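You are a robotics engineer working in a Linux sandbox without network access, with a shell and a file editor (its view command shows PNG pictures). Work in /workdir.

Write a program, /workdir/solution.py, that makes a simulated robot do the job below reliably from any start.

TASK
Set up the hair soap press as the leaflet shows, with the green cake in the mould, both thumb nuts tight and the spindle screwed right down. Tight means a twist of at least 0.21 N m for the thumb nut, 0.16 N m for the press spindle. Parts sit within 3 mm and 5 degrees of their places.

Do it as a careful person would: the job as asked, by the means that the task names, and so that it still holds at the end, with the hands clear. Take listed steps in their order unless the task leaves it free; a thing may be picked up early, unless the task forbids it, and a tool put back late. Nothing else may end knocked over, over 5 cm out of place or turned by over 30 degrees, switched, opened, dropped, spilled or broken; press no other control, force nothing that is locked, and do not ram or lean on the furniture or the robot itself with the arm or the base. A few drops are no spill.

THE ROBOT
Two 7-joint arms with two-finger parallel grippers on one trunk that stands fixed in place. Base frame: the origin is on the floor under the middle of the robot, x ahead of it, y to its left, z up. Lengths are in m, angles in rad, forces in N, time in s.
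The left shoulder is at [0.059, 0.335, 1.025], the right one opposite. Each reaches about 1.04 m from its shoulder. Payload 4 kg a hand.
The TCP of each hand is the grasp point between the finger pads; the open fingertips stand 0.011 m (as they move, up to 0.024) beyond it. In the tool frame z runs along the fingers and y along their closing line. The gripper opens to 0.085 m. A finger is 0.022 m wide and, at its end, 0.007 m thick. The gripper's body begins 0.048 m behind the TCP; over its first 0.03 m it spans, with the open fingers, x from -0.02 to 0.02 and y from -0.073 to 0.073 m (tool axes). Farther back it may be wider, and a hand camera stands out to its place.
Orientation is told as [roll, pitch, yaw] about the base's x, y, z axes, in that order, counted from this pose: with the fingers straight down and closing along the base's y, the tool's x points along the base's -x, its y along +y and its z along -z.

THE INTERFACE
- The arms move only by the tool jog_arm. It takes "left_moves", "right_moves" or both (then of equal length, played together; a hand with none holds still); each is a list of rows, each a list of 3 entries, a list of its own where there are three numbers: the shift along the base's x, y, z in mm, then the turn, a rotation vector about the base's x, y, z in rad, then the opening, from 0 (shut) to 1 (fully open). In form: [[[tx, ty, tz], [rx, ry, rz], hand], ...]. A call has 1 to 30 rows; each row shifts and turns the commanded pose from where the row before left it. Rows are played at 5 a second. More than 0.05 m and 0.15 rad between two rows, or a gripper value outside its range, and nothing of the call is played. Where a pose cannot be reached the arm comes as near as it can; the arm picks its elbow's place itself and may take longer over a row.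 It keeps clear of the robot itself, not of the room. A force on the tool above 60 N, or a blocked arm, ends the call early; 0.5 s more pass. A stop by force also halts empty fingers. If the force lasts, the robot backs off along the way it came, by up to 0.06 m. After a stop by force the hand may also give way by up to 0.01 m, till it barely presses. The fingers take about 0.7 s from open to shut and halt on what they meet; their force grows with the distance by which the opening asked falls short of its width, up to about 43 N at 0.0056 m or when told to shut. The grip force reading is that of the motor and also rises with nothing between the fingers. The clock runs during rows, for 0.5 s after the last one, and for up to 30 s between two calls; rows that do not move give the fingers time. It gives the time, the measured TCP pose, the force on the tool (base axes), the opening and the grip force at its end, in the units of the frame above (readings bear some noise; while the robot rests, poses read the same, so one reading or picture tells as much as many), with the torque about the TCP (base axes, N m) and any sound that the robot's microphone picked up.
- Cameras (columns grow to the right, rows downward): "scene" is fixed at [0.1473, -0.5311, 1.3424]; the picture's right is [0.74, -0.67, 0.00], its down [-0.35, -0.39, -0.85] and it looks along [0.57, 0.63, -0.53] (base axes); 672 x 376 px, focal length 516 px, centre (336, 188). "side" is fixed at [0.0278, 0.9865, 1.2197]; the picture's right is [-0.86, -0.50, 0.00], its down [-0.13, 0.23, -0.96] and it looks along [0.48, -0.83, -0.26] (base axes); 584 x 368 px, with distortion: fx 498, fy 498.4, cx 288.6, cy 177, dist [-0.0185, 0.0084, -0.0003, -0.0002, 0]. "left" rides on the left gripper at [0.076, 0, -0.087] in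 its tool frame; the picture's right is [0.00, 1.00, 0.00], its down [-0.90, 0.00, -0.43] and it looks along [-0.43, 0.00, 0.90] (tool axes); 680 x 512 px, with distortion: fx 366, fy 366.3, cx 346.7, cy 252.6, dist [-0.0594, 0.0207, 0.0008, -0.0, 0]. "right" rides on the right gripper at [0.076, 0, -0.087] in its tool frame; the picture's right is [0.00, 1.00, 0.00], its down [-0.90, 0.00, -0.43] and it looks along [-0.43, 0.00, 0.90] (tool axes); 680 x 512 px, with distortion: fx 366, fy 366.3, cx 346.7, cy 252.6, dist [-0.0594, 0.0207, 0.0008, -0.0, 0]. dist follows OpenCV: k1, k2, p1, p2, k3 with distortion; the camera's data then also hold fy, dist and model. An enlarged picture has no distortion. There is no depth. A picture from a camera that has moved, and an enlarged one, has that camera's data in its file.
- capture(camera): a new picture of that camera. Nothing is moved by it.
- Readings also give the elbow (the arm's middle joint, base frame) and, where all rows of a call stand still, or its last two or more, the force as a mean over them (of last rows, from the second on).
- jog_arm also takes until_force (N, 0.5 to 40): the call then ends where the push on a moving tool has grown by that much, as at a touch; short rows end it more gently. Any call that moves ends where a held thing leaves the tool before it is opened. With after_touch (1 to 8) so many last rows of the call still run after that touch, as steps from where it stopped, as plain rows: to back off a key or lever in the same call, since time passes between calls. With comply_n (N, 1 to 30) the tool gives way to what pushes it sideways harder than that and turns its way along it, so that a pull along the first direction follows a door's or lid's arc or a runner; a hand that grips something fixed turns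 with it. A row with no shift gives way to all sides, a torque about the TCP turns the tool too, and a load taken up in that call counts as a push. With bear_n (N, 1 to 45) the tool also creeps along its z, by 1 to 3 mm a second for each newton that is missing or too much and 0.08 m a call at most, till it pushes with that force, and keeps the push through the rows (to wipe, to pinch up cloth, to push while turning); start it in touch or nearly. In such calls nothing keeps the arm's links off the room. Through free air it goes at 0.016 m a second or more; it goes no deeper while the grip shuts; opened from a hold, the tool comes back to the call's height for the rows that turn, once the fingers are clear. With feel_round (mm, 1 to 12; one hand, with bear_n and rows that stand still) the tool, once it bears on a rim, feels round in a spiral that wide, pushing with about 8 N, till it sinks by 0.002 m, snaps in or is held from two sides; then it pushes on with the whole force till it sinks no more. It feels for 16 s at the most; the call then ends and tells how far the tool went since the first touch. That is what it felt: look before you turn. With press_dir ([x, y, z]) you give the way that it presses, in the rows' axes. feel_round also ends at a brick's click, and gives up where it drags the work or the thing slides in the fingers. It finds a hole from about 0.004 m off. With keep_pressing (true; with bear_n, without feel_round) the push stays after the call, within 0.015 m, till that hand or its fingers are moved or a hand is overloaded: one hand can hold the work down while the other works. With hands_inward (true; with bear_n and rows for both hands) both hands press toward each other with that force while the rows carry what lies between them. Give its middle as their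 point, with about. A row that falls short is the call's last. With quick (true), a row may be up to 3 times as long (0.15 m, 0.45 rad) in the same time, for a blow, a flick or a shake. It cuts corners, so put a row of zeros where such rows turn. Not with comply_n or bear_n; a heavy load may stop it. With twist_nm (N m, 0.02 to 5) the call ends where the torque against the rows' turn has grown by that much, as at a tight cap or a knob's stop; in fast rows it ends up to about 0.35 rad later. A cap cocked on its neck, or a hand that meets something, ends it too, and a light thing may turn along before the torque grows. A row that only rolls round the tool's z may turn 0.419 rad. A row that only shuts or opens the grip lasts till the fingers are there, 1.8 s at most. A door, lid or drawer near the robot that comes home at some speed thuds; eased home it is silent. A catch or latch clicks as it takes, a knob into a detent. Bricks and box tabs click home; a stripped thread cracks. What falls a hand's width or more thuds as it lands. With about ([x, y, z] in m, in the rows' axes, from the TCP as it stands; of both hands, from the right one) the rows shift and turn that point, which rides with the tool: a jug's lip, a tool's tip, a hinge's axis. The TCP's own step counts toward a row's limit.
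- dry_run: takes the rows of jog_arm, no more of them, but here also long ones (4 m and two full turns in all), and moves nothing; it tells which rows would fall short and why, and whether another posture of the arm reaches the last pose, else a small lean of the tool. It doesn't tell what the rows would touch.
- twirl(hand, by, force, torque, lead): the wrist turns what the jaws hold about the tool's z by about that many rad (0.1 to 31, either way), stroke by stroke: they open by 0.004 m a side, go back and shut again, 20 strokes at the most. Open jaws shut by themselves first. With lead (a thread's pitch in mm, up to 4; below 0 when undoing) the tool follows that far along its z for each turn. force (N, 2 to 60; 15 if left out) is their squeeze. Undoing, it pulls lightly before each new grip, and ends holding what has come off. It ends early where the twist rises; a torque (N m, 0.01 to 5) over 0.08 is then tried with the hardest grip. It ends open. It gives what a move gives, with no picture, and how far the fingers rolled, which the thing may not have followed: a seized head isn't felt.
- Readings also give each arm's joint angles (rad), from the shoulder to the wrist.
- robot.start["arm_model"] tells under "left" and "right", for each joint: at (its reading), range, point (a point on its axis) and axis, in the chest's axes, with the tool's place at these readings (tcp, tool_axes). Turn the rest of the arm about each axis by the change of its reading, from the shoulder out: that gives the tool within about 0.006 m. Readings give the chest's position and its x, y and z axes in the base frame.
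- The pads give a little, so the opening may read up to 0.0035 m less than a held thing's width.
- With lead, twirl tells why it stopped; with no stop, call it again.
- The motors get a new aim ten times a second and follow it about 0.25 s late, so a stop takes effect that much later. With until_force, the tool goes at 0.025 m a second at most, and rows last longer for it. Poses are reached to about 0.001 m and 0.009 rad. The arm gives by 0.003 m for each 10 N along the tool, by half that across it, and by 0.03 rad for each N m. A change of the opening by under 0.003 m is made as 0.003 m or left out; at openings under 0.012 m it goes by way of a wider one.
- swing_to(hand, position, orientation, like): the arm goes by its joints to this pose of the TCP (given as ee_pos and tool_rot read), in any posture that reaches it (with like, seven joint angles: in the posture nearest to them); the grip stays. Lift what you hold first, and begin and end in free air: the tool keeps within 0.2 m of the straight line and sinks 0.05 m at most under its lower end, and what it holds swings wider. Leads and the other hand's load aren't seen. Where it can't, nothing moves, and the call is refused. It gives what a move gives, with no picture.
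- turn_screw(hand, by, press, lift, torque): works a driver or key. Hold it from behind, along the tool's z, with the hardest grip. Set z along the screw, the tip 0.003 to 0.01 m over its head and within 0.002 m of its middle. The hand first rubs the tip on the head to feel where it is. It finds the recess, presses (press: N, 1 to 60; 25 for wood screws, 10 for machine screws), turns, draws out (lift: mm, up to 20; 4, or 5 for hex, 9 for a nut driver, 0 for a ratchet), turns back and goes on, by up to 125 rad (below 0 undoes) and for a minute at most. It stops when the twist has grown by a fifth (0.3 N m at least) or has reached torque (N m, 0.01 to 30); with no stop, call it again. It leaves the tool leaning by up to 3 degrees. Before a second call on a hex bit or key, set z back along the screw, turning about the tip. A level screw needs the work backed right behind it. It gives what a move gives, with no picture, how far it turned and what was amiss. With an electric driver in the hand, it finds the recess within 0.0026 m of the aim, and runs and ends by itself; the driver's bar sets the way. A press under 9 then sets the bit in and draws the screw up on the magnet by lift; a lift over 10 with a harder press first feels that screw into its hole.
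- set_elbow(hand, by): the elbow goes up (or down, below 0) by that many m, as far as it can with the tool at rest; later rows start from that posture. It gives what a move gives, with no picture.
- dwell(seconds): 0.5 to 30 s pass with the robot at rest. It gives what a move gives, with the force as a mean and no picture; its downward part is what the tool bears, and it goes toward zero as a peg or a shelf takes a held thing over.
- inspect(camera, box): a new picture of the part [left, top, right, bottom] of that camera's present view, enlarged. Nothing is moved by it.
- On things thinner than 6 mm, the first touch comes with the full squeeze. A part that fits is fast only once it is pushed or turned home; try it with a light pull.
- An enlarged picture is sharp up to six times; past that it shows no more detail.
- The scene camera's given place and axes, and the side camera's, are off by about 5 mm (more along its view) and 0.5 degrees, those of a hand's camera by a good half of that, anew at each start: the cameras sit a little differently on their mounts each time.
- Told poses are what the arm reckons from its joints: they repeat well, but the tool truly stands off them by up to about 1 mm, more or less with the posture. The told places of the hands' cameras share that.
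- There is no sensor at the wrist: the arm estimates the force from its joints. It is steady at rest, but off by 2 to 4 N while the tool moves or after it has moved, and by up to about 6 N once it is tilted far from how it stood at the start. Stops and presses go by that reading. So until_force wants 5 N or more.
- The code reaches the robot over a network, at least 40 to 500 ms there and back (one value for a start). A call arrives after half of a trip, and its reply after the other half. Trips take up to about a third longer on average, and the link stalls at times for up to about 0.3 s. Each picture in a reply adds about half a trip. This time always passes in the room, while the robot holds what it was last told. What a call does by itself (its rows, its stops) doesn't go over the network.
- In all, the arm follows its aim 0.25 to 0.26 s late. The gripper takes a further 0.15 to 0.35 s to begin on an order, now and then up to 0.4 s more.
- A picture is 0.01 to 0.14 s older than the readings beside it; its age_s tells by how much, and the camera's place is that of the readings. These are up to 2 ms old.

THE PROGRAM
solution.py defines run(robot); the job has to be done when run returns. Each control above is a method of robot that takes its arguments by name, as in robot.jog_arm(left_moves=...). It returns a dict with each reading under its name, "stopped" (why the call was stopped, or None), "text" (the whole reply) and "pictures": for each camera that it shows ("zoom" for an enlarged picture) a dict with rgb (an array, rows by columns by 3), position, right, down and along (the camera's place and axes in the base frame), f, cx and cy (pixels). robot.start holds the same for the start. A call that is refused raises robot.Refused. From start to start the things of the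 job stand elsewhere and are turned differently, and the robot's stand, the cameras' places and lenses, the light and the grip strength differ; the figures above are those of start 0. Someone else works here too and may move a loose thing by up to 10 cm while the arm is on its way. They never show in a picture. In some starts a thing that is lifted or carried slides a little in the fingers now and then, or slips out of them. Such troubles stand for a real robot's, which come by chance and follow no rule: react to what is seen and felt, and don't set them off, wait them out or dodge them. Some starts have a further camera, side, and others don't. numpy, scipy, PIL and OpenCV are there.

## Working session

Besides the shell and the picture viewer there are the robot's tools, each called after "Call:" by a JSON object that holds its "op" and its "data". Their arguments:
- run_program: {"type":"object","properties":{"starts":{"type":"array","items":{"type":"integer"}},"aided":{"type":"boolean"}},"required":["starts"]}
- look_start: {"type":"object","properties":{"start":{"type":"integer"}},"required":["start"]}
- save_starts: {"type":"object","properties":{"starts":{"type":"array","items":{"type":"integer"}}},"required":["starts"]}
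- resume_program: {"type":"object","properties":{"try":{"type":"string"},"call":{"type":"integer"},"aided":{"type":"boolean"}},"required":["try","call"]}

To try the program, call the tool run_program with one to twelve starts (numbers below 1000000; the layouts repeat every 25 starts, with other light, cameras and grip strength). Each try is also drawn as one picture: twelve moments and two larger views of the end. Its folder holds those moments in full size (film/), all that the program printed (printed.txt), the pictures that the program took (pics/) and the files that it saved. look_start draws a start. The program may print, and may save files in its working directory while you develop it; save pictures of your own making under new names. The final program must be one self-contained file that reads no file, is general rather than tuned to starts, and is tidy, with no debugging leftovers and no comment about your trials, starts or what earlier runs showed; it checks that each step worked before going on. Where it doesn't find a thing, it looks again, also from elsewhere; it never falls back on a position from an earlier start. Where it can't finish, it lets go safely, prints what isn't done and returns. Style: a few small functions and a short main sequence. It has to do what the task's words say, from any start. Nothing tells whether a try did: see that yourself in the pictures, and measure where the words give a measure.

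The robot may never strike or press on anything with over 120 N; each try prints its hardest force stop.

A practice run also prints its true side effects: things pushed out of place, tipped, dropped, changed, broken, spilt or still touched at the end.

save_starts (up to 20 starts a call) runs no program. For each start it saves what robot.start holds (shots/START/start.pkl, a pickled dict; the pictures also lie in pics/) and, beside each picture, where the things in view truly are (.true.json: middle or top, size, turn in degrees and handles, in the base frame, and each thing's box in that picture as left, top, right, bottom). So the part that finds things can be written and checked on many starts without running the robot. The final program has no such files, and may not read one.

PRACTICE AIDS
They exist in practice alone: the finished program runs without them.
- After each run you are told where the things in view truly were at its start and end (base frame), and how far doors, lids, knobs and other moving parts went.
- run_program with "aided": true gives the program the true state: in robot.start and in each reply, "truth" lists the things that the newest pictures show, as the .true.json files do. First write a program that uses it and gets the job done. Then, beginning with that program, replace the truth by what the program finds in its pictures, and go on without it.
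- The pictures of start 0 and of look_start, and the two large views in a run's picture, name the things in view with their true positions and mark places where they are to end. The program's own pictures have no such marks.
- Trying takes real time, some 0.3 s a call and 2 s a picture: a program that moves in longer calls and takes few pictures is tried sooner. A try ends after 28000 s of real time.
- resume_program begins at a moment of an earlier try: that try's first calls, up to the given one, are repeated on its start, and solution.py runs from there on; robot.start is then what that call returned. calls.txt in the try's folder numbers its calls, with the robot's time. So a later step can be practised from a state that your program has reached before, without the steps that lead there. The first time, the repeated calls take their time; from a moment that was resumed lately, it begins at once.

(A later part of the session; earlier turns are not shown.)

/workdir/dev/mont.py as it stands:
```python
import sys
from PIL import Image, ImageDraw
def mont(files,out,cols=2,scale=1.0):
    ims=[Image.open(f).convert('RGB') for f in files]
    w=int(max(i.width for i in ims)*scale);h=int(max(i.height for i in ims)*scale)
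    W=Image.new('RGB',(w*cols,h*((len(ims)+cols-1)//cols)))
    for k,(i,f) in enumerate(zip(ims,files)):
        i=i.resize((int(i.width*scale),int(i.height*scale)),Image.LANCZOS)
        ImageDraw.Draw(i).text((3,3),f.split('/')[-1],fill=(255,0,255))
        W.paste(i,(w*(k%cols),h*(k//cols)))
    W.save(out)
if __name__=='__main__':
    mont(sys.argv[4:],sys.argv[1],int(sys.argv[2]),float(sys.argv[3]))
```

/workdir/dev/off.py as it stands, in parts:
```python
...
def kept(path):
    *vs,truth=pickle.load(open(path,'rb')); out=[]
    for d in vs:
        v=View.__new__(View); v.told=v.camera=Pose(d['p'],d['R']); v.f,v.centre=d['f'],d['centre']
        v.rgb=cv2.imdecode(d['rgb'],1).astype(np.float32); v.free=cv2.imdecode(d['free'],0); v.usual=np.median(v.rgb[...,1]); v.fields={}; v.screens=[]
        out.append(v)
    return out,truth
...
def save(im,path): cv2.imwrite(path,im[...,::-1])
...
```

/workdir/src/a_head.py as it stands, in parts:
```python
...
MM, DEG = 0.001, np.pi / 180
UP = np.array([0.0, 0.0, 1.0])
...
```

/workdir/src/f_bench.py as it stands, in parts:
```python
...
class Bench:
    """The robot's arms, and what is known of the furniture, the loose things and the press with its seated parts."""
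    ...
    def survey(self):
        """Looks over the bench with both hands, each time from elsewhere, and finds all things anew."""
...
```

Call:
{"op": "run_program", "data": {"starts": [25,26,27,28,29,30,31,32,34,35,36,37], "aided": true}}

```text
start 25: the program ran to its end; ended at 49 s after 32 calls; force stops 0; side effects: none; picture: runs/025_start25/film.png
truly, at the start (base frame, m): press base middle [0.714, -0.005, 0.808], turned -88.0 degrees; flower die middle [0.552, 0.172, 0.763], turned 88.0 degrees; mould ring middle [0.719, 0.179, 0.776], turned -90.0 degrees; soap cake middle [0.52, 0.066, 0.765], turned -153.0 degrees; press piston middle [0.729, 0.267, 0.77], turned -54.0 degrees; press bridge middle [0.588, 0.024, 0.761], turned -90.0 degrees; thumb nut middle [0.585, -0.125, 0.761], turned -5.0 degrees; thumb nut middle [0.591, -0.186, 0.761], turned 134.0 degrees; press spindle middle [0.717, -0.242, 0.766], turned -162.0 degrees; shampoo bar middle [0.638, -0.29, 0.755], turned -94.0 degrees; parts stand middle [0.732, -0.156, 0.766], turned -90.0 degrees; green mailer left inner wall middle [0.658, -0.401, 0.746], turned to 0.0 degrees (shut 90.0, open 0.0); work board middle [0.778, 0.023, 0.749], turned -90.0 degrees; hair oil carton middle [0.758, -0.285, 0.756], turned -94.0 degrees; green mailer left wall top middle [0.658, -0.435, 0.746], turned to 0.0 degrees (shut 90.0, open 0.0); green mailer left front ear middle [0.572, -0.48, 0.746], turned to -0.0 degrees (shut 90.0, open 0.0)
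truly, at the end (base frame, m): press base middle [0.714, -0.005, 0.808], turned -88.0 degrees; flower die middle [0.552, 0.172, 0.763], turned 88.0 degrees; mould ring middle [0.719, 0.179, 0.776], turned -90.0 degrees; soap cake middle [0.52, 0.066, 0.765], turned -153.0 degrees; press piston middle [0.729, 0.267, 0.77], turned -54.0 degrees; press bridge middle [0.588, 0.024, 0.761], turned -90.0 degrees; thumb nut middle [0.585, -0.125, 0.761], turned -5.0 degrees; thumb nut middle [0.591, -0.186, 0.761], turned 134.0 degrees; press spindle middle [0.717, -0.242, 0.766], turned -162.0 degrees; parts stand middle [0.732, -0.156, 0.766], turned -90.0 degrees; shampoo bar middle [0.638, -0.29, 0.755], turned -94.0 degrees; hair oil carton middle [0.758, -0.285, 0.756], turned -94.0 degrees; work board middle [0.778, 0.023, 0.749], turned -90.0 degrees; leaflet middle [0.942, 0.022, 0.887], turned -90.0 degrees; green mailer left inner wall middle [0.658, -0.401, 0.746], turned to 0.0 degrees (shut 90.0, open 0.0); green mailer left wall top middle [0.658, -0.435, 0.746], turned to 0.0 degrees (shut 90.0, open 0.0)
truly, parts that move: green mailer left inner wall turns from 90 (shut) to 0 (open) degrees: 0 at the start, 0 to 0 on the way, 0 at the end; green mailer left wall top turns from 90 (shut) to 0 (open) degrees: 0 at the start, 0 to 0 on the way, 0 at the end; green mailer left front ear turns from 90 (shut) to 0 (open) degrees: -0 at the start, -0 to -0 on the way, -0 at the end; green mailer left outer wall turns from 90 (shut) to 0 (open) degrees: -0 at the start, -0 to -0 on the way, -0 at the end
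calibrated left 0.8762884140014648
calibrated right 0.900818920135498

start 26: the program ran to its end; ended at 53 s after 32 calls; force stops 0; side effects: none; picture: runs/025_start26/film.png
truly, at the start (base frame, m): press base middle [0.714, -0.028, 0.808], turned -86.0 degrees; flower die middle [0.711, 0.232, 0.761], turned -114.0 degrees; mould ring middle [0.709, 0.127, 0.776], turned -86.0 degrees; soap cake middle [0.616, 0.121, 0.765], turned 166.0 degrees; press piston middle [0.554, 0.222, 0.767], turned 16.0 degrees; press bridge middle [0.59, -0.037, 0.761], turned -86.0 degrees; thumb nut middle [0.542, -0.108, 0.761], turned -41.0 degrees; thumb nut middle [0.573, -0.219, 0.761], turned -169.0 degrees; press spindle middle [0.692, -0.183, 0.769], turned 76.0 degrees; shampoo bar middle [0.638, -0.34, 0.755], turned -94.0 degrees; parts stand middle [0.746, -0.207, 0.766], turned -86.0 degrees; hair oil carton middle [0.758, -0.335, 0.756], turned -94.0 degrees; green mailer left inner wall middle [0.658, -0.451, 0.746], turned to 0.0 degrees (shut 90.0, open 0.0); green mailer left wall top middle [0.658, -0.485, 0.746], turned to 0.0 degrees (shut 90.0, open 0.0); green mailer left front ear middle [0.572, -0.53, 0.746], turned to -0.0 degrees (shut 90.0, open 0.0)
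truly, at the end (base frame, m): press base middle [0.714, -0.028, 0.808], turned -86.0 degrees; flower die middle [0.711, 0.232, 0.761], turned -114.0 degrees; mould ring middle [0.709, 0.127, 0.776], turned -86.0 degrees; soap cake middle [0.616, 0.121, 0.765], turned 166.0 degrees; press piston middle [0.554, 0.222, 0.767], turned 16.0 degrees; press bridge middle [0.59, -0.037, 0.761], turned -86.0 degrees; thumb nut middle [0.542, -0.108, 0.761], turned -41.0 degrees; thumb nut middle [0.573, -0.219, 0.761], turned -169.0 degrees; press spindle middle [0.692, -0.183, 0.769], turned 76.0 degrees; parts stand middle [0.746, -0.207, 0.766], turned -86.0 degrees; work board middle [0.779, -0.024, 0.749], turned -86.0 degrees; shampoo bar middle [0.638, -0.34, 0.755], turned -94.0 degrees; hair oil carton middle [0.758, -0.335, 0.756], turned -94.0 degrees; leaflet middle [0.943, -0.013, 0.887], turned -86.0 degrees; green mailer left inner wall middle [0.658, -0.451, 0.746], turned to 0.0 degrees (shut 90.0, open 0.0); green mailer left wall top middle [0.658, -0.485, 0.746], turned to 0.0 degrees (shut 90.0, open 0.0)
truly, parts that move: green mailer left inner wall turns from 90 (shut) to 0 (open) degrees: 0 at the start, 0 to 0 on the way, 0 at the end; green mailer left wall top turns from 90 (shut) to 0 (open) degrees: 0 at the start, 0 to 0 on the way, 0 at the end; green mailer left front ear turns from 90 (shut) to 0 (open) degrees: -0 at the start, -0 to -0 on the way, -0 at the end; green mailer left outer wall turns from 90 (shut) to 0 (open) degrees: -0 at the start, -0 to -0 on the way, -0 at the end
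calibrated left 0.8745540618896485
calibrated right 0.8702341079711914

start 27: the program ran to its end; ended at 60 s after 32 calls; force stops 0; side effects: none; picture: runs/025_start27/film.png
truly, at the start (base frame, m): press base middle [0.74, 0.011, 0.808], turned 78.0 degrees; flower die middle [0.567, 0.19, 0.763], turned 110.0 degrees; mould ring middle [0.549, 0.076, 0.776], turned -141.0 degrees; soap cake middle [0.649, 0.276, 0.765], turned 101.0 degrees; press piston middle [0.724, 0.179, 0.77], turned -68.0 degrees; press bridge middle [0.624, 0.03, 0.761], turned 85.0 degrees; thumb nut middle [0.575, -0.095, 0.761], turned -161.0 degrees; thumb nut middle [0.556, -0.171, 0.761], turned -5.0 degrees; press spindle middle [0.677, -0.194, 0.775], turned -175.0 degrees; shampoo bar middle [0.638, -0.29, 0.755], turned -94.0 degrees; green mailer left inner wall middle [0.658, -0.401, 0.746], turned to 0.0 degrees (shut 90.0, open 0.0); parts stand middle [0.739, -0.145, 0.766], turned -92.0 degrees; green mailer left front ear middle [0.572, -0.48, 0.746], turned to -0.0 degrees (shut 90.0, open 0.0); green mailer left wall top middle [0.658, -0.435, 0.746], turned to 0.0 degrees (shut 90.0, open 0.0); hair oil carton middle [0.758, -0.285, 0.756], turned -94.0 degrees; green mailer left outer wall middle [0.658, -0.47, 0.746], turned to -0.0 degrees (shut 90.0, open 0.0)
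truly, at the end (base frame, m): press base middle [0.74, 0.011, 0.808], turned 78.0 degrees; flower die middle [0.567, 0.19, 0.763], turned 110.0 degrees; mould ring middle [0.549, 0.076, 0.776], turned -141.0 degrees; soap cake middle [0.649, 0.276, 0.765], turned 101.0 degrees; press piston middle [0.724, 0.179, 0.77], turned -68.0 degrees; press bridge middle [0.624, 0.03, 0.761], turned 85.0 degrees; thumb nut middle [0.575, -0.095, 0.761], turned -161.0 degrees; thumb nut middle [0.556, -0.171, 0.761], turned -5.0 degrees; press spindle middle [0.677, -0.194, 0.775], turned -175.0 degrees; parts stand middle [0.739, -0.145, 0.766], turned -92.0 degrees; shampoo bar middle [0.638, -0.29, 0.755], turned -94.0 degrees; hair oil carton middle [0.758, -0.285, 0.756], turned -94.0 degrees; work board middle [0.789, 0.033, 0.749], turned -92.0 degrees; leaflet middle [0.952, 0.029, 0.887], turned -92.0 degrees; green mailer left inner wall middle [0.658, -0.401, 0.746], turned to 0.0 degrees (shut 90.0, open 0.0); green mailer left wall top middle [0.658, -0.435, 0.746], turned to 0.0 degrees (shut 90.0, open 0.0)
truly, parts that move: green mailer left inner wall turns from 90 (shut) to 0 (open) degrees: 0 at the start, 0 to 0 on the way, 0 at the end; green mailer left front ear turns from 90 (shut) to 0 (open) degrees: -0 at the start, -0 to -0 on the way, -0 at the end; green mailer left wall top turns from 90 (shut) to 0 (open) degrees: 0 at the start, 0 to 0 on the way, 0 at the end; green mailer left outer wall turns from 90 (shut) to 0 (open) degrees: -0 at the start, -0 to -0 on the way, -0 at the end; green mailer front wall turns from 90 (shut) to 0 (open) degrees: 0 at the start, 0 to 0 on the way, 0 at the end
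calibrated left 0.8631072521209717
calibrated right 0.8849221706390381

start 28: the program ran to its end; ended at 56 s after 32 calls; force stops 0; side effects: none; picture: runs/025_start28/film.png
truly, at the start (base frame, m): press base middle [0.706, 0.02, 0.808], turned -91.0 degrees; flower die middle [0.565, 0.211, 0.763], turned 158.0 degrees; mould ring middle [0.713, 0.175, 0.776], turned -91.0 degrees; soap cake middle [0.647, 0.216, 0.765], turned -2.0 degrees; press piston middle [0.751, 0.276, 0.769], turned -109.0 degrees; press bridge middle [0.548, 0.016, 0.761], turned -85.0 degrees; thumb nut middle [0.539, -0.137, 0.761], turned 124.0 degrees; thumb nut middle [0.657, -0.187, 0.761], turned 72.0 degrees; press spindle middle [0.747, -0.258, 0.759], turned -75.0 degrees; shampoo bar middle [0.638, -0.29, 0.755], turned -94.0 degrees; work board middle [0.771, 0.019, 0.749], turned -91.0 degrees; parts stand middle [0.724, -0.16, 0.766], turned -91.0 degrees
truly, at the end (base frame, m): press base middle [0.706, 0.02, 0.808], turned -91.0 degrees; flower die middle [0.565, 0.211, 0.763], turned 158.0 degrees; mould ring middle [0.713, 0.175, 0.776], turned -91.0 degrees; soap cake middle [0.647, 0.216, 0.765], turned -2.0 degrees; press piston middle [0.751, 0.276, 0.769], turned -109.0 degrees; press bridge middle [0.548, 0.016, 0.761], turned -85.0 degrees; thumb nut middle [0.539, -0.137, 0.761], turned 124.0 degrees; thumb nut middle [0.657, -0.187, 0.761], turned 72.0 degrees; press spindle middle [0.747, -0.258, 0.759], turned -75.0 degrees; parts stand middle [0.724, -0.16, 0.766], turned -91.0 degrees; shampoo bar middle [0.638, -0.29, 0.755], turned -94.0 degrees; hair oil carton middle [0.758, -0.291, 0.756], turned -84.0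 degrees; work board middle [0.771, 0.019, 0.749], turned -91.0 degrees; leaflet middle [0.935, 0.017, 0.887], turned -91.0 degrees; green mailer left inner wall middle [0.658, -0.401, 0.746], turned to 0.0 degrees (shut 90.0, open 0.0); green mailer left wall top middle [0.658, -0.435, 0.746], turned to 0.0 degrees (shut 90.0, open 0.0)
truly, parts that move: green mailer left inner wall turns from 90 (shut) to 0 (open) degrees: 0 at the start, 0 to 0 on the way, 0 at the end; green mailer left front ear turns from 90 (shut) to 0 (open) degrees: -0 at the start, -0 to -0 on the way, -0 at the end; green mailer left wall top turns from 90 (shut) to 0 (open) degrees: 0 at the start, 0 to 0 on the way, 0 at the end; green mailer left outer wall turns from 90 (shut) to 0 (open) degrees: -0 at the start, -0 to -0 on the way, -0 at the end
calibrated left 0.8643485827323718
calibrated right 0.8826206207275391

start 29: the program ran to its end; ended at 52 s after 32 calls; force stops 0; side effects: none; picture: runs/025_start29/film.png
truly, at the start (base frame, m): press base middle [0.718, 0.137, 0.808], turned -89.0 degrees; flower die middle [0.543, 0.358, 0.763], turned 19.0 degrees; mould ring middle [0.72, 0.292, 0.776], turned -89.0 degrees; soap cake middle [0.654, 0.391, 0.764], turned -166.0 degrees; press piston middle [0.743, 0.399, 0.767], turned -88.0 degrees; press bridge middle [0.593, 0.134, 0.761], turned -89.0 degrees; thumb nut middle [0.606, -0.005, 0.761], turned -52.0 degrees; thumb nut middle [0.667, -0.053, 0.761], turned -148.0 degrees; press spindle middle [0.737, -0.11, 0.775], turned -22.0 degrees; shampoo bar middle [0.638, -0.19, 0.755], turned -94.0 degrees; parts stand middle [0.742, -0.043, 0.766], turned -89.0 degrees; green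 mailer left inner wall middle [0.658, -0.301, 0.746], turned to 0.0 degrees (shut 90.0, open 0.0); green mailer left front ear middle [0.571, -0.38, 0.746], turned to -0.0 degrees (shut 90.0, open 0.0); hair oil carton middle [0.758, -0.185, 0.756], turned -94.0 degrees; green mailer left wall top middle [0.658, -0.335, 0.746], turned to 0.0 degrees (shut 90.0, open 0.0); green mailer left outer wall middle [0.658, -0.37, 0.746], turned to -0.0 degrees (shut 90.0, open 0.0)
truly, at the end (base frame, m): press base middle [0.718, 0.137, 0.808], turned -89.0 degrees; flower die middle [0.543, 0.358, 0.763], turned 19.0 degrees; mould ring middle [0.72, 0.292, 0.776], turned -89.0 degrees; soap cake middle [0.654, 0.391, 0.764], turned -166.0 degrees; press piston middle [0.743, 0.399, 0.767], turned -88.0 degrees; press bridge middle [0.593, 0.134, 0.761], turned -89.0 degrees; thumb nut middle [0.606, -0.005, 0.761], turned -52.0 degrees; thumb nut middle [0.667, -0.053, 0.761], turned -148.0 degrees; press spindle middle [0.737, -0.11, 0.775], turned -22.0 degrees; shampoo bar middle [0.638, -0.19, 0.755], turned -94.0 degrees; hair oil carton middle [0.758, -0.185, 0.756], turned -94.0 degrees; parts stand middle [0.742, -0.043, 0.766], turned -89.0 degrees; work board middle [0.783, 0.138, 0.749], turned -89.0 degrees; green mailer left inner wall middle [0.658, -0.301, 0.746], turned to 0.0 degrees (shut 90.0, open 0.0); green mailer left wall top middle [0.658, -0.335, 0.746], turned to 0.0 degrees (shut 90.0, open 0.0); leaflet middle [0.947, 0.142, 0.887], turned -89.0 degrees
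truly, parts that move: green mailer left inner wall turns from 90 (shut) to 0 (open) degrees: 0 at the start, 0 to 0 on the way, 0 at the end; green mailer left front ear turns from 90 (shut) to 0 (open) degrees: -0 at the start, -0 to -0 on the way, -0 at the end; green mailer left wall top turns from 90 (shut) to 0 (open) degrees: 0 at the start, 0 to 0 on the way, 0 at the end; green mailer left outer wall turns from 90 (shut) to 0 (open) degrees: -0 at the start, -0 to -0 on the way, -0 at the end; green mailer front wall turns from 90 (shut) to 0 (open) degrees: 0 at the start, 0 to 0 on the way, 0 at the end
calibrated left 0.8941896915435791
calibrated right 0.9032587051391602

start 30: the program ran to its end; ended at 58 s after 32 calls; force stops 0; side effects: none; picture: runs/025_start30/film.png
truly, at the start (base frame, m): press base middle [0.707, 0.088, 0.808], turned -88.0 degrees; flower die middle [0.567, 0.228, 0.763], turned -5.0 degrees; mould ring middle [0.706, 0.243, 0.776], turned -88.0 degrees; soap cake middle [0.558, 0.299, 0.765], turned -176.0 degrees; press piston middle [0.762, 0.348, 0.768], turned 39.0 degrees; press bridge middle [0.529, 0.033, 0.761], turned -96.0 degrees; thumb nut middle [0.667, -0.094, 0.761], turned 55.0 degrees; thumb nut middle [0.63, -0.153, 0.761], turned -20.0 degrees; press spindle middle [0.754, -0.161, 0.775], turned -46.0 degrees; shampoo bar middle [0.638, -0.24, 0.755], turned -94.0 degrees; parts stand middle [0.734, -0.091, 0.766], turned -88.0 degrees; hair oil carton middle [0.758, -0.235, 0.756], turned -94.0 degrees; green mailer left inner wall middle [0.658, -0.351, 0.746], turned to 0.0 degrees (shut 90.0, open 0.0); green mailer left wall top middle [0.658, -0.385, 0.746],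 turned to 0.0 degrees (shut 90.0, open 0.0); green mailer left front ear middle [0.571, -0.43, 0.746], turned to -0.0 degrees (shut 90.0, open 0.0); work board middle [0.772, 0.09, 0.749], turned -88.0 degrees
truly, at the end (base frame, m): press base middle [0.707, 0.088, 0.808], turned -88.0 degrees; flower die middle [0.567, 0.228, 0.763], turned -5.0 degrees; mould ring middle [0.706, 0.243, 0.776], turned -88.0 degrees; soap cake middle [0.558, 0.299, 0.765], turned -176.0 degrees; press piston middle [0.762, 0.348, 0.768], turned 39.0 degrees; press bridge middle [0.529, 0.033, 0.761], turned -96.0 degrees; thumb nut middle [0.667, -0.094, 0.761], turned 55.0 degrees; thumb nut middle [0.63, -0.153, 0.761], turned -20.0 degrees; press spindle middle [0.754, -0.161, 0.775], turned -46.0 degrees; parts stand middle [0.734, -0.091, 0.766], turned -88.0 degrees; shampoo bar middle [0.638, -0.24, 0.755], turned -94.0 degrees; hair oil carton middle [0.758, -0.235, 0.756], turned -94.0 degrees; work board middle [0.772, 0.09, 0.749], turned -88.0 degrees; leaflet middle [0.935, 0.097, 0.887], turned -88.0 degrees; green mailer left inner wall middle [0.658, -0.351, 0.746], turned to 0.0 degrees (shut 90.0, open 0.0); green mailer left wall top middle [0.658, -0.385, 0.746], turned to 0.0 degrees (shut 90.0, open 0.0)
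truly, parts that move: green mailer left inner wall turns from 90 (shut) to 0 (open) degrees: 0 at the start, 0 to 0 on the way, 0 at the end; green mailer left wall top turns from 90 (shut) to 0 (open) degrees: 0 at the start, 0 to 0 on the way, 0 at the end; green mailer left front ear turns from 90 (shut) to 0 (open) degrees: -0 at the start, -0 to -0 on the way, -0 at the end; green mailer left outer wall turns from 90 (shut) to 0 (open) degrees: -0 at the start, -0 to -0 on the way, -0 at the end; green mailer front wall turns from 90 (shut) to 0 (open) degrees: 0 at the start, 0 to 0 on the way, 0 at the end; green mailer left back ear turns from 90 (shut) to 0 (open) degrees: 0 at the start, 0 to 0 on the way, 0 at the end
calibrated left 0.8616809844970703
calibrated right 0.8406323909759521

start 31: the program ran to its end; ended at 56 s after 32 calls; force stops 0; side effects: none; picture: runs/025_start31/film.png
truly, at the start (base frame, m): press base middle [0.708, -0.027, 0.808], turned -90.0 degrees; flower die middle [0.571, 0.17, 0.763], turned -38.0 degrees; mould ring middle [0.712, 0.128, 0.776], turned -90.0 degrees; soap cake middle [0.647, 0.188, 0.765], turned -90.0 degrees; press piston middle [0.718, 0.215, 0.77], turned -143.0 degrees; press bridge middle [0.551, -0.018, 0.761], turned 89.0 degrees; thumb nut middle [0.589, -0.138, 0.761], turned -174.0 degrees; thumb nut middle [0.546, -0.263, 0.761], turned 68.0 degrees; press spindle middle [0.665, -0.197, 0.768], turned -31.0 degrees; shampoo bar middle [0.638, -0.34, 0.755], turned -94.0 degrees; parts stand middle [0.728, -0.207, 0.766], turned -90.0 degrees; green mailer left inner wall middle [0.658, -0.451, 0.746], turned to 0.0 degrees (shut 90.0, open 0.0); hair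 oil carton middle [0.758, -0.335, 0.756], turned -94.0 degrees; work board middle [0.773, -0.027, 0.749], turned -90.0 degrees; green mailer left wall top middle [0.658, -0.485, 0.746], turned to 0.0 degrees (shut 90.0, open 0.0); green mailer left front ear middle [0.572, -0.53, 0.746], turned to -0.0 degrees (shut 90.0, open 0.0)
truly, at the end (base frame, m): press base middle [0.708, -0.027, 0.808], turned -90.0 degrees; flower die middle [0.571, 0.17, 0.763], turned -38.0 degrees; mould ring middle [0.712, 0.128, 0.776], turned -90.0 degrees; soap cake middle [0.647, 0.188, 0.765], turned -90.0 degrees; press piston middle [0.718, 0.215, 0.77], turned -143.0 degrees; press bridge middle [0.551, -0.018, 0.761], turned 89.0 degrees; thumb nut middle [0.589, -0.138, 0.761], turned -174.0 degrees; thumb nut middle [0.546, -0.263, 0.761], turned 68.0 degrees; press spindle middle [0.665, -0.197, 0.768], turned -31.0 degrees; parts stand middle [0.728, -0.207, 0.766], turned -90.0 degrees; work board middle [0.773, -0.027, 0.749], turned -90.0 degrees; shampoo bar middle [0.638, -0.34, 0.755], turned -94.0 degrees; hair oil carton middle [0.758, -0.335, 0.756], turned -94.0 degrees; leaflet middle [0.936, -0.027, 0.887], turned -90.0 degrees; green mailer left inner wall middle [0.658, -0.451, 0.746], turned to 0.0 degrees (shut 90.0, open 0.0); green mailer left wall top middle [0.658, -0.485, 0.746], turned to 0.0 degrees (shut 90.0, open 0.0)
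truly, parts that move: green mailer left inner wall turns from 90 (shut) to 0 (open) degrees: 0 at the start, 0 to 0 on the way, 0 at the end; green mailer left wall top turns from 90 (shut) to 0 (open) degrees: 0 at the start, 0 to 0 on the way, 0 at the end; green mailer left front ear turns from 90 (shut) to 0 (open) degrees: -0 at the start, -0 to -0 on the way, -0 at the end; green mailer left outer wall turns from 90 (shut) to 0 (open) degrees: -0 at the start, -0 to -0 on the way, -0 at the end
calibrated left 0.8507096767425537
calibrated right 0.8706637859344483

start 32: the program ran to its end; ended at 51 s after 32 calls; force stops 0; side effects: none; picture: runs/025_start32/film.png
truly, at the start (base frame, m): press base middle [0.702, 0.025, 0.808], turned -91.0 degrees; flower die middle [0.546, 0.174, 0.763], turned -43.0 degrees; mould ring middle [0.71, 0.18, 0.776], turned -91.0 degrees; soap cake middle [0.63, 0.252, 0.765], turned 11.0 degrees; press piston middle [0.759, 0.268, 0.77], turned 28.0 degrees; press bridge middle [0.577, 0.028, 0.761], turned -91.0 degrees; thumb nut middle [0.615, -0.113, 0.761], turned -91.0 degrees; thumb nut middle [0.536, -0.134, 0.761], turned -14.0 degrees; press spindle middle [0.657, -0.135, 0.775], turned 86.0 degrees; shampoo bar middle [0.638, -0.29, 0.755], turned -94.0 degrees; parts stand middle [0.719, -0.155, 0.766], turned -91.0 degrees
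truly, at the end (base frame, m): press base middle [0.702, 0.025, 0.808], turned -91.0 degrees; flower die middle [0.546, 0.174, 0.763], turned -43.0 degrees; mould ring middle [0.71, 0.18, 0.776], turned -91.0 degrees; soap cake middle [0.63, 0.252, 0.765], turned 11.0 degrees; press piston middle [0.759, 0.268, 0.77], turned 28.0 degrees; press bridge middle [0.577, 0.028, 0.761], turned -91.0 degrees; thumb nut middle [0.615, -0.113, 0.761], turned -91.0 degrees; thumb nut middle [0.536, -0.134, 0.761], turned -14.0 degrees; press spindle middle [0.657, -0.135, 0.775], turned 86.0 degrees; parts stand middle [0.719, -0.155, 0.766], turned -91.0 degrees; shampoo bar middle [0.638, -0.29, 0.755], turned -94.0 degrees; hair oil carton middle [0.758, -0.285, 0.756], turned -94.0 degrees; work board middle [0.767, 0.024, 0.749], turned -91.0 degrees; leaflet middle [0.931, 0.021, 0.887], turned -91.0 degrees; green mailer left inner wall middle [0.658, -0.401, 0.746], turned to 0.0 degrees (shut 90.0, open 0.0); green mailer left wall top middle [0.658, -0.435, 0.746], turned to 0.0 degrees (shut 90.0, open 0.0)
truly, parts that move: green mailer left inner wall turns from 90 (shut) to 0 (open) degrees: 0 at the start, 0 to 0 on the way, 0 at the end; green mailer left front ear turns from 90 (shut) to 0 (open) degrees: -0 at the start, -0 to -0 on the way, -0 at the end; green mailer left wall top turns from 90 (shut) to 0 (open) degrees: 0 at the start, 0 to 0 on the way, 0 at the end; green mailer left outer wall turns from 90 (shut) to 0 (open) degrees: -0 at the start, -0 to -0 on the way, -0 at the end
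calibrated left 0.8579758644104004
calibrated right 0.8965257167816162

start 34: the program ran to its end; ended at 52 s after 32 calls; force stops 0; side effects: none; picture: runs/025_start34/film.png
truly, at the start (base frame, m): press base middle [0.73, 0.088, 0.808], turned -87.0 degrees; flower die middle [0.61, 0.181, 0.763], turned 171.0 degrees; mould ring middle [0.581, 0.282, 0.773], turned 60.0 degrees; soap cake middle [0.687, 0.284, 0.761], turned 141.0 degrees; press piston middle [0.769, 0.287, 0.766], turned -26.0 degrees; press bridge middle [0.593, 0.019, 0.761], turned -90.0 degrees; thumb nut middle [0.655, -0.104, 0.761], turned 116.0 degrees; thumb nut middle [0.592, -0.136, 0.761], turned 101.0 degrees; press spindle middle [0.812, -0.199, 0.775], turned 53.0 degrees; shampoo bar middle [0.638, -0.29, 0.755], turned -94.0 degrees; parts stand middle [0.738, -0.16, 0.766], turned -90.0 degrees
truly, at the end (base frame, m): press base middle [0.73, 0.088, 0.808], turned -87.0 degrees; flower die middle [0.61, 0.181, 0.763], turned 171.0 degrees; mould ring middle [0.581, 0.282, 0.773], turned 60.0 degrees; soap cake middle [0.687, 0.284, 0.761], turned 141.0 degrees; press piston middle [0.769, 0.287, 0.766], turned -26.0 degrees; press bridge middle [0.593, 0.019, 0.761], turned -90.0 degrees; thumb nut middle [0.655, -0.104, 0.761], turned 116.0 degrees; thumb nut middle [0.592, -0.136, 0.761], turned 101.0 degrees; press spindle middle [0.812, -0.199, 0.775], turned 53.0 degrees; parts stand middle [0.738, -0.16, 0.766], turned -90.0 degrees; shampoo bar middle [0.638, -0.29, 0.755], turned -94.0 degrees; hair oil carton middle [0.758, -0.285, 0.756], turned -94.0 degrees; work board middle [0.783, 0.02, 0.749], turned -90.0 degrees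; leaflet middle [0.947, 0.02, 0.887], turned -90.0 degrees; green mailer left inner wall middle [0.658, -0.401, 0.746], turned to 0.0 degrees (shut 90.0, open 0.0); green mailer left wall top middle [0.658, -0.435, 0.746], turned to 0.0 degrees (shut 90.0, open 0.0)
truly, parts that move: green mailer left inner wall turns from 90 (shut) to 0 (open) degrees: 0 at the start, 0 to 0 on the way, 0 at the end; green mailer left front ear turns from 90 (shut) to 0 (open) degrees: -0 at the start, -0 to -0 on the way, -0 at the end; green mailer left wall top turns from 90 (shut) to 0 (open) degrees: 0 at the start, 0 to 0 on the way, 0 at the end; green mailer left outer wall turns from 90 (shut) to 0 (open) degrees: -0 at the start, -0 to -0 on the way, -0 at the end
calibrated left 0.8629257678985596
calibrated right 0.8873094081878662

start 35: the program ran to its end; ended at 49 s after 32 calls; force stops 0; side effects: none; picture: runs/025_start35/film.png
truly, at the start (base frame, m): press base middle [0.745, -0.081, 0.808], turned 111.0 degrees; flower die middle [0.612, 0.031, 0.763], turned 2.0 degrees; mould ring middle [0.725, 0.089, 0.776], turned -90.0 degrees; soap cake middle [0.614, 0.157, 0.765], turned -94.0 degrees; press piston middle [0.736, 0.197, 0.767], turned 129.0 degrees; press bridge middle [0.563, -0.112, 0.761], turned -89.0 degrees; thumb nut middle [0.643, -0.23, 0.761], turned 69.0 degrees; thumb nut middle [0.553, -0.311, 0.761], turned -113.0 degrees; press spindle middle [0.738, -0.246, 0.788], turned -90.0 degrees; shampoo bar middle [0.638, -0.39, 0.755], turned -94.0 degrees; parts stand middle [0.738, -0.246, 0.766], turned -90.0 degrees; green mailer left inner wall middle [0.658, -0.501, 0.746], turned to 0.0 degrees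 (shut 90.0, open 0.0); hair oil carton middle [0.758, -0.385, 0.756], turned -94.0 degrees; green mailer left wall top middle [0.658, -0.535, 0.746], turned to 0.0 degrees (shut 90.0, open 0.0); green mailer left front ear middle [0.572, -0.58, 0.746], turned to -0.0 degrees (shut 90.0, open 0.0)
truly, at the end (base frame, m): press base middle [0.745, -0.081, 0.808], turned 111.0 degrees; flower die middle [0.612, 0.031, 0.763], turned 2.0 degrees; mould ring middle [0.725, 0.089, 0.776], turned -90.0 degrees; soap cake middle [0.614, 0.157, 0.765], turned -94.0 degrees; press piston middle [0.736, 0.197, 0.767], turned 129.0 degrees; press bridge middle [0.563, -0.112, 0.761], turned -89.0 degrees; thumb nut middle [0.643, -0.23, 0.761], turned 69.0 degrees; thumb nut middle [0.553, -0.311, 0.761], turned -113.0 degrees; press spindle middle [0.738, -0.246, 0.788], turned -90.0 degrees; parts stand middle [0.738, -0.246, 0.766], turned -90.0 degrees; work board middle [0.784, -0.066, 0.749], turned -90.0 degrees; leaflet middle [0.948, -0.067, 0.887], turned -90.0 degrees; shampoo bar middle [0.638, -0.39, 0.755], turned -94.0 degrees; hair oil carton middle [0.758, -0.385, 0.756], turned -94.0 degrees; green mailer left inner wall middle [0.658, -0.501, 0.746], turned to 0.0 degrees (shut 90.0, open 0.0)
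truly, parts that move: green mailer left inner wall turns from 90 (shut) to 0 (open) degrees: 0 at the start, 0 to 0 on the way, 0 at the end; green mailer left wall top turns from 90 (shut) to 0 (open) degrees: 0 at the start, 0 to 0 on the way, 0 at the end; green mailer left front ear turns from 90 (shut) to 0 (open) degrees: -0 at the start, -0 to -0 on the way, -0 at the end; green mailer left outer wall turns from 90 (shut) to 0 (open) degrees: -0 at the start, -0 to -0 on the way, -0 at the end
calibrated left 0.865052318572998
calibrated right 0.8871090412139893

start 36: the program ran to its end; ended at 51 s after 32 calls; force stops 0; side effects: none; picture: runs/025_start36/film.png
truly, at the start (base frame, m): press base middle [0.732, 0.044, 0.808], turned -92.0 degrees; flower die middle [0.596, 0.216, 0.763], turned 3.0 degrees; mould ring middle [0.743, 0.199, 0.776], turned -92.0 degrees; soap cake middle [0.743, 0.272, 0.765], turned -72.0 degrees; press piston middle [0.596, 0.287, 0.77], turned -8.0 degrees; press bridge middle [0.541, 0.003, 0.761], turned -94.0 degrees; thumb nut middle [0.594, -0.095, 0.761], turned -65.0 degrees; thumb nut middle [0.677, -0.175, 0.761], turned -32.0 degrees; press spindle middle [0.769, -0.25, 0.759], turned -94.0 degrees; shampoo bar middle [0.638, -0.29, 0.755], turned -94.0 degrees
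truly, at the end (base frame, m): press base middle [0.732, 0.044, 0.808], turned -92.0 degrees; flower die middle [0.596, 0.216, 0.763], turned 3.0 degrees; mould ring middle [0.743, 0.199, 0.776], turned -92.0 degrees; soap cake middle [0.743, 0.272, 0.765], turned -72.0 degrees; press piston middle [0.596, 0.287, 0.77], turned -8.0 degrees; press bridge middle [0.541, 0.003, 0.761], turned -94.0 degrees; thumb nut middle [0.594, -0.095, 0.761], turned -65.0 degrees; thumb nut middle [0.677, -0.175, 0.761], turned -32.0 degrees; press spindle middle [0.769, -0.25, 0.759], turned -94.0 degrees; parts stand middle [0.746, -0.137, 0.766], turned -92.0 degrees; shampoo bar middle [0.638, -0.29, 0.755], turned -94.0 degrees; hair oil carton middle [0.758, -0.29, 0.756], turned -90.0 degrees; work board middle [0.797, 0.042, 0.749], turned -92.0 degrees; leaflet middle [0.961, 0.036, 0.887], turned -92.0 degrees; green mailer left inner wall middle [0.658, -0.401, 0.746], turned to 0.0 degrees (shut 90.0, open 0.0); green mailer left wall top middle [0.658, -0.435, 0.746], turned to 0.0 degrees (shut 90.0, open 0.0)
truly, parts that move: green mailer left inner wall turns from 90 (shut) to 0 (open) degrees: 0 at the start, 0 to 0 on the way, 0 at the end; green mailer left front ear turns from 90 (shut) to 0 (open) degrees: -0 at the start, -0 to -0 on the way, -0 at the end; green mailer left wall top turns from 90 (shut) to 0 (open) degrees: 0 at the start, 0 to 0 on the way, 0 at the end; green mailer left outer wall turns from 90 (shut) to 0 (open) degrees: -0 at the start, -0 to -0 on the way, -0 at the end; green mailer front wall turns from 90 (shut) to 0 (open) degrees: 0 at the start, 0 to 0 on the way, 0 at the end
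calibrated left 0.8654561996459961
calibrated right 0.891086196899414

start 37: the program ran to its end; ended at 52 s after 32 calls; force stops 0; side effects: none; picture: runs/025_start37/film.png
truly, at the start (base frame, m): press base middle [0.735, -0.097, 0.808], turned -14.0 degrees; flower die middle [0.566, 0.174, 0.763], turned -117.0 degrees; mould ring middle [0.797, 0.166, 0.776], turned -9.0 degrees; soap cake middle [0.701, 0.194, 0.761], turned 86.0 degrees; press piston middle [0.632, 0.065, 0.77], turned -103.0 degrees; press bridge middle [0.595, -0.074, 0.761], turned -88.0 degrees; thumb nut middle [0.616, -0.223, 0.761], turned -136.0 degrees; thumb nut middle [0.562, -0.241, 0.761], turned 138.0 degrees; press spindle middle [0.746, -0.249, 0.788], turned -88.0 degrees; shampoo bar middle [0.638, -0.39, 0.755], turned -94.0 degrees; parts stand middle [0.746, -0.249, 0.766], turned -88.0 degrees; hair oil carton middle [0.758, -0.385, 0.756], turned -94.0 degrees; green mailer left inner wall middle [0.658, -0.501, 0.746], turned to 0.0 degrees (shut 90.0, open 0.0); green mailer left wall top middle [0.658, -0.535, 0.746], turned to 0.0 degrees (shut 90.0, open 0.0); green mailer left front ear middle [0.572, -0.58, 0.746], turned to -0.0 degrees (shut 90.0, open 0.0)
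truly, at the end (base frame, m): press base middle [0.735, -0.097, 0.808], turned -14.0 degrees; flower die middle [0.566, 0.174, 0.763], turned -117.0 degrees; mould ring middle [0.797, 0.166, 0.776], turned -9.0 degrees; soap cake middle [0.701, 0.194, 0.761], turned 86.0 degrees; press piston middle [0.632, 0.065, 0.77], turned -103.0 degrees; press bridge middle [0.595, -0.074, 0.761], turned -88.0 degrees; thumb nut middle [0.616, -0.223, 0.761], turned -136.0 degrees; thumb nut middle [0.562, -0.241, 0.761], turned 138.0 degrees; press spindle middle [0.746, -0.249, 0.788], turned -88.0 degrees; parts stand middle [0.746, -0.249, 0.766], turned -88.0 degrees; work board middle [0.785, -0.068, 0.749], turned -88.0 degrees; leaflet middle [0.949, -0.063, 0.887], turned -88.0 degrees; shampoo bar middle [0.638, -0.39, 0.755], turned -94.0 degrees; hair oil carton middle [0.758, -0.385, 0.756], turned -94.0 degrees; green mailer left inner wall middle [0.658, -0.501, 0.746], turned to 0.0 degrees (shut 90.0, open 0.0)
truly, parts that move: green mailer left inner wall turns from 90 (shut) to 0 (open) degrees: 0 at the start, 0 to 0 on the way, 0 at the end; green mailer left wall top turns from 90 (shut) to 0 (open) degrees: 0 at the start, 0 to 0 on the way, 0 at the end; green mailer left front ear turns from 90 (shut) to 0 (open) degrees: -0 at the start, -0 to -0 on the way, -0 at the end; green mailer left outer wall turns from 90 (shut) to 0 (open) degrees: -0 at the start, -0 to -0 on the way, -0 at the end
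calibrated left 0.8728332996368409
calibrated right 0.8799940745035807
```

```bash
cd /workdir/dev && sed -i 's/v.told=v.camera=/v.camera=/' off.py && cat > t11.py <<'E'
from off import *
import multiprocessing as mp
cv2.setNumThreads(1)
def one(path):
    views,truth=kept(path); t0=time.process_time()
    b=Bench.__new__(Bench); b.furniture,b.loose,b.press,b.surveys=[],[],[],0
    b.arms=[0,1]; it=iter(views); b.overview=lambda *a:next(it)
    seen=[]; f=b.find
    def find(views,shape):
        r=f(views,shape); seen.append((shape,)+tuple(r)); return r
    b.find=find; b.survey()
    out=path.split('/')[-2][4:]+' '+path.split('/')[-1][:4]+' %2.0fs '%(time.process_time()-t0)
    bd=truth.get('work board')
    out+='board %s '%np.round((b.furniture[0].pose.p-bd[0]['centre'])[:2]/MM)
    for shape,score,pose in seen:
        c=pose@(UP*shape.height/2); T=truth.get(shape.name,[])
        if not T: out+=' %s?'%shape.name[-4:]; continue
        t=min(T,key=lambda t:norm(c-t['centre'])); e=norm(c-t['centre'])/MM; dt=pose.tilt/DEG-t['tilt']
        out+=' %s %.2f'%(shape.name.split()[-1][:4],score)+('[%.0f@%d,%d]'%(e,c[0]/MM,c[1]/MM) if e>5 else '')+('<%.0f>'%dt if abs(dt)>8 else '')
    return out
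if __name__=='__main__':
    with mp.Pool(2) as p:
        for o in p.imap(one,sorted(glob.glob(sys.argv[1] if len(sys.argv)>1 else '/workdir/runs/025_*/k*_survey.pkl'))): print(o,flush=True)
E
export OMP_NUM_THREADS=1 OPENBLAS_NUM_THREADS=1; time python3 t11.py
```

```text
start25 k000 26s board [-15.   1.]  base 0.61 brid 0.86 die 0.68 pist 0.68 cake 0.71 ring 0.71<8> nut 0.81 nut 0.78 cart 0.76[284@484,-362] bar 0.79 stan 0.79 spin 0.28[418@730,175]<-34>
start25 k001 25s board [1. 1.]  base 0.63 brid 0.88 die 0.72 pist 0.68 cake 0.75 ring 0.74 nut 0.79 nut 0.77 cart 0.61[137@709,-157] bar 0.77 stan 0.81 spin 0.34[465@486,160]<-85>
start26 k000 24s board [1. 1.]  base 0.59 brid 0.87 die 0.74 pist 0.72 cake 0.78 ring 0.70 nut 0.84<10> nut 0.81 cart 0.75[754@480,366] bar 0.79 stan 0.84 spin 0.36[23@677,-194]<-65>
start26 k001 25s board [2. 2.]  base 0.66 brid 0.87 die 0.70 pist 0.72 cake 0.76 ring 0.76 nut 0.80<16> nut 0.78 cart 0.78 bar 0.79 stan 0.86 spin 0.39
start27 k000 28s board [-1.  2.]  base 0.57 brid 0.86 die 0.76 pist 0.72 cake 0.70 ring 0.77 nut 0.83 nut 0.79 cart 0.72[5@755,-282] bar 0.78 stan 0.82 spin 0.40[239@482,-332]<-25>
start27 k001 29s board [-25.   1.]  base 0.61 brid 0.86 die 0.78 pist 0.71 cake 0.72<9> ring 0.73 nut 0.77 nut 0.77 cart 0.76 bar 0.77 stan 0.81 spin 0.35[299@552,78]<-84>
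start28 k000 30s board [0. 1.]  base 0.62 brid 0.87 die 0.70 pist 0.63 cake 0.80 ring 0.69<8> nut 0.80 nut 0.79<9> cart 0.86[730@487,386] bar 0.78 stan 0.83 spin 0.45
start28 k001 29s board [2. 1.]  base 0.62 brid 0.83 die 0.72 pist 0.69 cake 0.79 ring 0.73 nut 0.77 nut 0.76 cart 0.67[142@703,-160] bar 0.79 stan 0.80 spin 0.42
start29 k000 30s board [-0.  1.]  base 0.62 brid 0.87 die 0.75 pist 0.67 cake 0.60 ring 0.70<9> nut 0.78 nut 0.77 cart 0.57[16@742,-184] bar 0.79 stan 0.83 spin 0.27[505@489,329]<-19>
start29 k001 30s board [2. 1.]  base 0.66 brid 0.88 die 0.52 pist 0.70 cake 0.66 ring 0.76 nut 0.81 nut 0.79 cart 0.53[9@748,-183] bar 0.78 stan 0.83 spin 0.29
start30 k000 28s board [-1.  1.]  base 0.53 brid 0.75 die 0.72[5@568,227] pist 0.63 cake 0.77[6@560,301]<15> ring 0.72<11> nut 0.74<9> nut 0.73 cart 0.77[648@479,350] bar 0.80 stan 0.78 spin 0.30[412@711,248]<-27>
start30 k001 30s board [-0.  1.]  base 0.63 brid 0.82 die 0.81 pist 0.66 cake 0.84[9@559,299] ring 0.78[5@704,247]<13> nut 0.78 nut 0.75 cart 0.76 bar 0.77 stan 0.83 spin 0.51[690@461,464]
start31 k000 28s board [1. 0.]  base 0.59 brid 0.88 die 0.76 pist 0.67 cake 0.77 ring 0.69 nut 0.82 nut 0.80 cart 0.75 bar 0.78 stan 0.85 spin 0.54
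start31 k001 31s board [1. 1.]  base 0.65 brid 0.83 die 0.80 pist 0.61 cake 0.78 ring 0.75 nut 0.82<9> nut 0.78 cart 0.57[132@730,-206] bar 0.52[11@636,-333] stan 0.42[344@485,-450] spin 0.43
start32 k000 31s board [1. 2.]  base 0.62 brid 0.86 die 0.74 pist 0.67 cake 0.75 ring 0.68 nut 0.80 nut 0.79 cart 0.85[283@486,-365] bar 0.64[10@628,-288] stan 0.84 spin 0.51[517@481,351]<-18>
start32 k001 32s board [0. 2.]  base 0.64 brid 0.86 die 0.76 pist 0.69 cake 0.75 ring 0.74 nut 0.80 nut 0.77 cart 0.63[323@474,-439] bar 0.76 stan 0.86 spin 0.28[195@465,-165]<-25>
start34 k000 32s board [-1.  2.]  base 0.59 brid 0.87 die 0.75 pist 0.66 cake 0.63 ring 0.74 nut 0.80 nut 0.79 cart 0.64[14@748,-280] bar 0.79 stan 0.85 spin 0.33[349@490,-333]<-21>
start34 k001 33s board [1. 2.]  base 0.68 brid 0.87 die 0.79 pist 0.69 cake 0.67 ring 0.77 nut 0.81 nut 0.80 cart 0.64[132@716,-160] bar 0.80 stan 0.86 spin 0.29[538@576,284]<-87>
start35 k000 31s board [-1. -0.]  base 0.57 brid 0.89 die 0.79 pist 0.68 cake 0.76 ring 0.69<8> nut 0.82<12> nut 0.76 cart 0.73 bar 0.78 stan 0.47 spin 0.67
start35 k001 32s board [ 1. -0.]  base 0.67 brid 0.87 die 0.80 pist 0.69 cake 0.72 ring 0.74 nut 0.87 nut 0.82 cart 0.77 bar 0.80 stan 0.56 spin 0.52
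start36 k000 31s board [-8.  1.]  base 0.58 brid 0.87 die 0.72 pist 0.64 cake 0.66 ring 0.67 nut 0.77 nut 0.76 cart 0.76 bar 0.79 stan 0.80 spin 0.46
start36 k001 32s board [-7. -1.]  base 0.65 brid 0.78 die 0.77 pist 0.51<13> cake 0.73 ring 0.70<10> nut 0.80 nut 0.79 cart 0.63[158@723,-136] bar 0.77 stan 0.85 spin 0.44
start37 k000 34s board [2. 0.]  base 0.61 brid 0.87 die 0.74 pist 0.71 cake 0.66 ring 0.67 nut 0.84<14> nut 0.82<10> cart 0.72 bar 0.79 stan 0.44[6@740,-248] spin 0.67
start37 k001 33s board [2. 1.]  base 0.63 brid 0.87 die 0.79 pist 0.72 cake 0.67 ring 0.68 nut 0.81<11> nut 0.80 cart 0.76 bar 0.79 stan 0.54 spin 0.51
real	6m5.009s
user	11m51.517s
sys	0m4.363s
```

```bash
cd /workdir/dev && cat > t12.py <<'E'
from off import *
ims=[]
for s in (25,29,30,32):
    views,truth=kept(f'/workdir/runs/025_start{s}/k000_survey.pkl')
    print(s,views[0].rgb.shape,[v.usual for v in views],truth['hair oil carton'],truth['press spindle'])
    for i in (1,3):
        v=views[i]; save(np.clip(v.rgb*(0.6+0.4*v.free[...,None]),0,255).astype(np.uint8),f'/tmp/s{s}_{i}.png')
E
python3 t12.py; python3 mont.py /tmp/m.png 3 0.8 /tmp/s25_1.png /tmp/s25_3.png /tmp/s29_1.png /tmp/s29_3.png /tmp/s30_3.png /tmp/s32_3.png
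```

```text
25 (513, 680, 3) [np.float32(178.0), np.float32(200.0), np.float32(191.0), np.float32(204.0)] [{'name': 'hair oil carton', 'centre': [0.758, -0.285, 0.756], 'size': [0.024, 0.072, 0.022], 'yaw': -94.0, 'tilt': 0, 'foot_top_z': [0.745, 0.767]}] [{'name': 'press spindle', 'centre': [0.717, -0.242, 0.766], 'size': [0.042, 0.042, 0.054], 'yaw': -162.0, 'tilt': 90, 'foot_top_z': [0.744, 0.789]}]
29 (513, 680, 3) [np.float32(181.0), np.float32(174.0), np.float32(174.0), np.float32(178.0)] [{'name': 'hair oil carton', 'centre': [0.758, -0.185, 0.756], 'size': [0.024, 0.072, 0.022], 'yaw': -94.0, 'tilt': 0, 'foot_top_z': [0.745, 0.767]}] [{'name': 'press spindle', 'centre': [0.737, -0.11, 0.775], 'size': [0.042, 0.042, 0.054], 'yaw': -22.0, 'tilt': 90, 'foot_top_z': [0.754, 0.796]}]
30 (513, 680, 3) [np.float32(184.0), np.float32(138.0), np.float32(187.0), np.float32(133.0)] [{'name': 'hair oil carton', 'centre': [0.758, -0.235, 0.756], 'size': [0.024, 0.072, 0.022], 'yaw': -94.0, 'tilt': 0, 'foot_top_z': [0.745, 0.767]}] [{'name': 'press spindle', 'centre': [0.754, -0.161, 0.775], 'size': [0.042, 0.042, 0.054], 'yaw': -46.0, 'tilt': 90, 'foot_top_z': [0.754, 0.796]}]
32 (513, 680, 3) [np.float32(167.0), np.float32(197.0), np.float32(172.0), np.float32(185.0)] [{'name': 'hair oil carton', 'centre': [0.758, -0.285, 0.756], 'size': [0.024, 0.072, 0.022], 'yaw': -94.0, 'tilt': 0, 'foot_top_z': [0.745, 0.767]}] [{'name': 'press spindle', 'centre': [0.657, -0.135, 0.775], 'size': [0.042, 0.042, 0.054], 'yaw': 86.0, 'tilt': 90, 'foot_top_z': [0.754, 0.796]}]
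```

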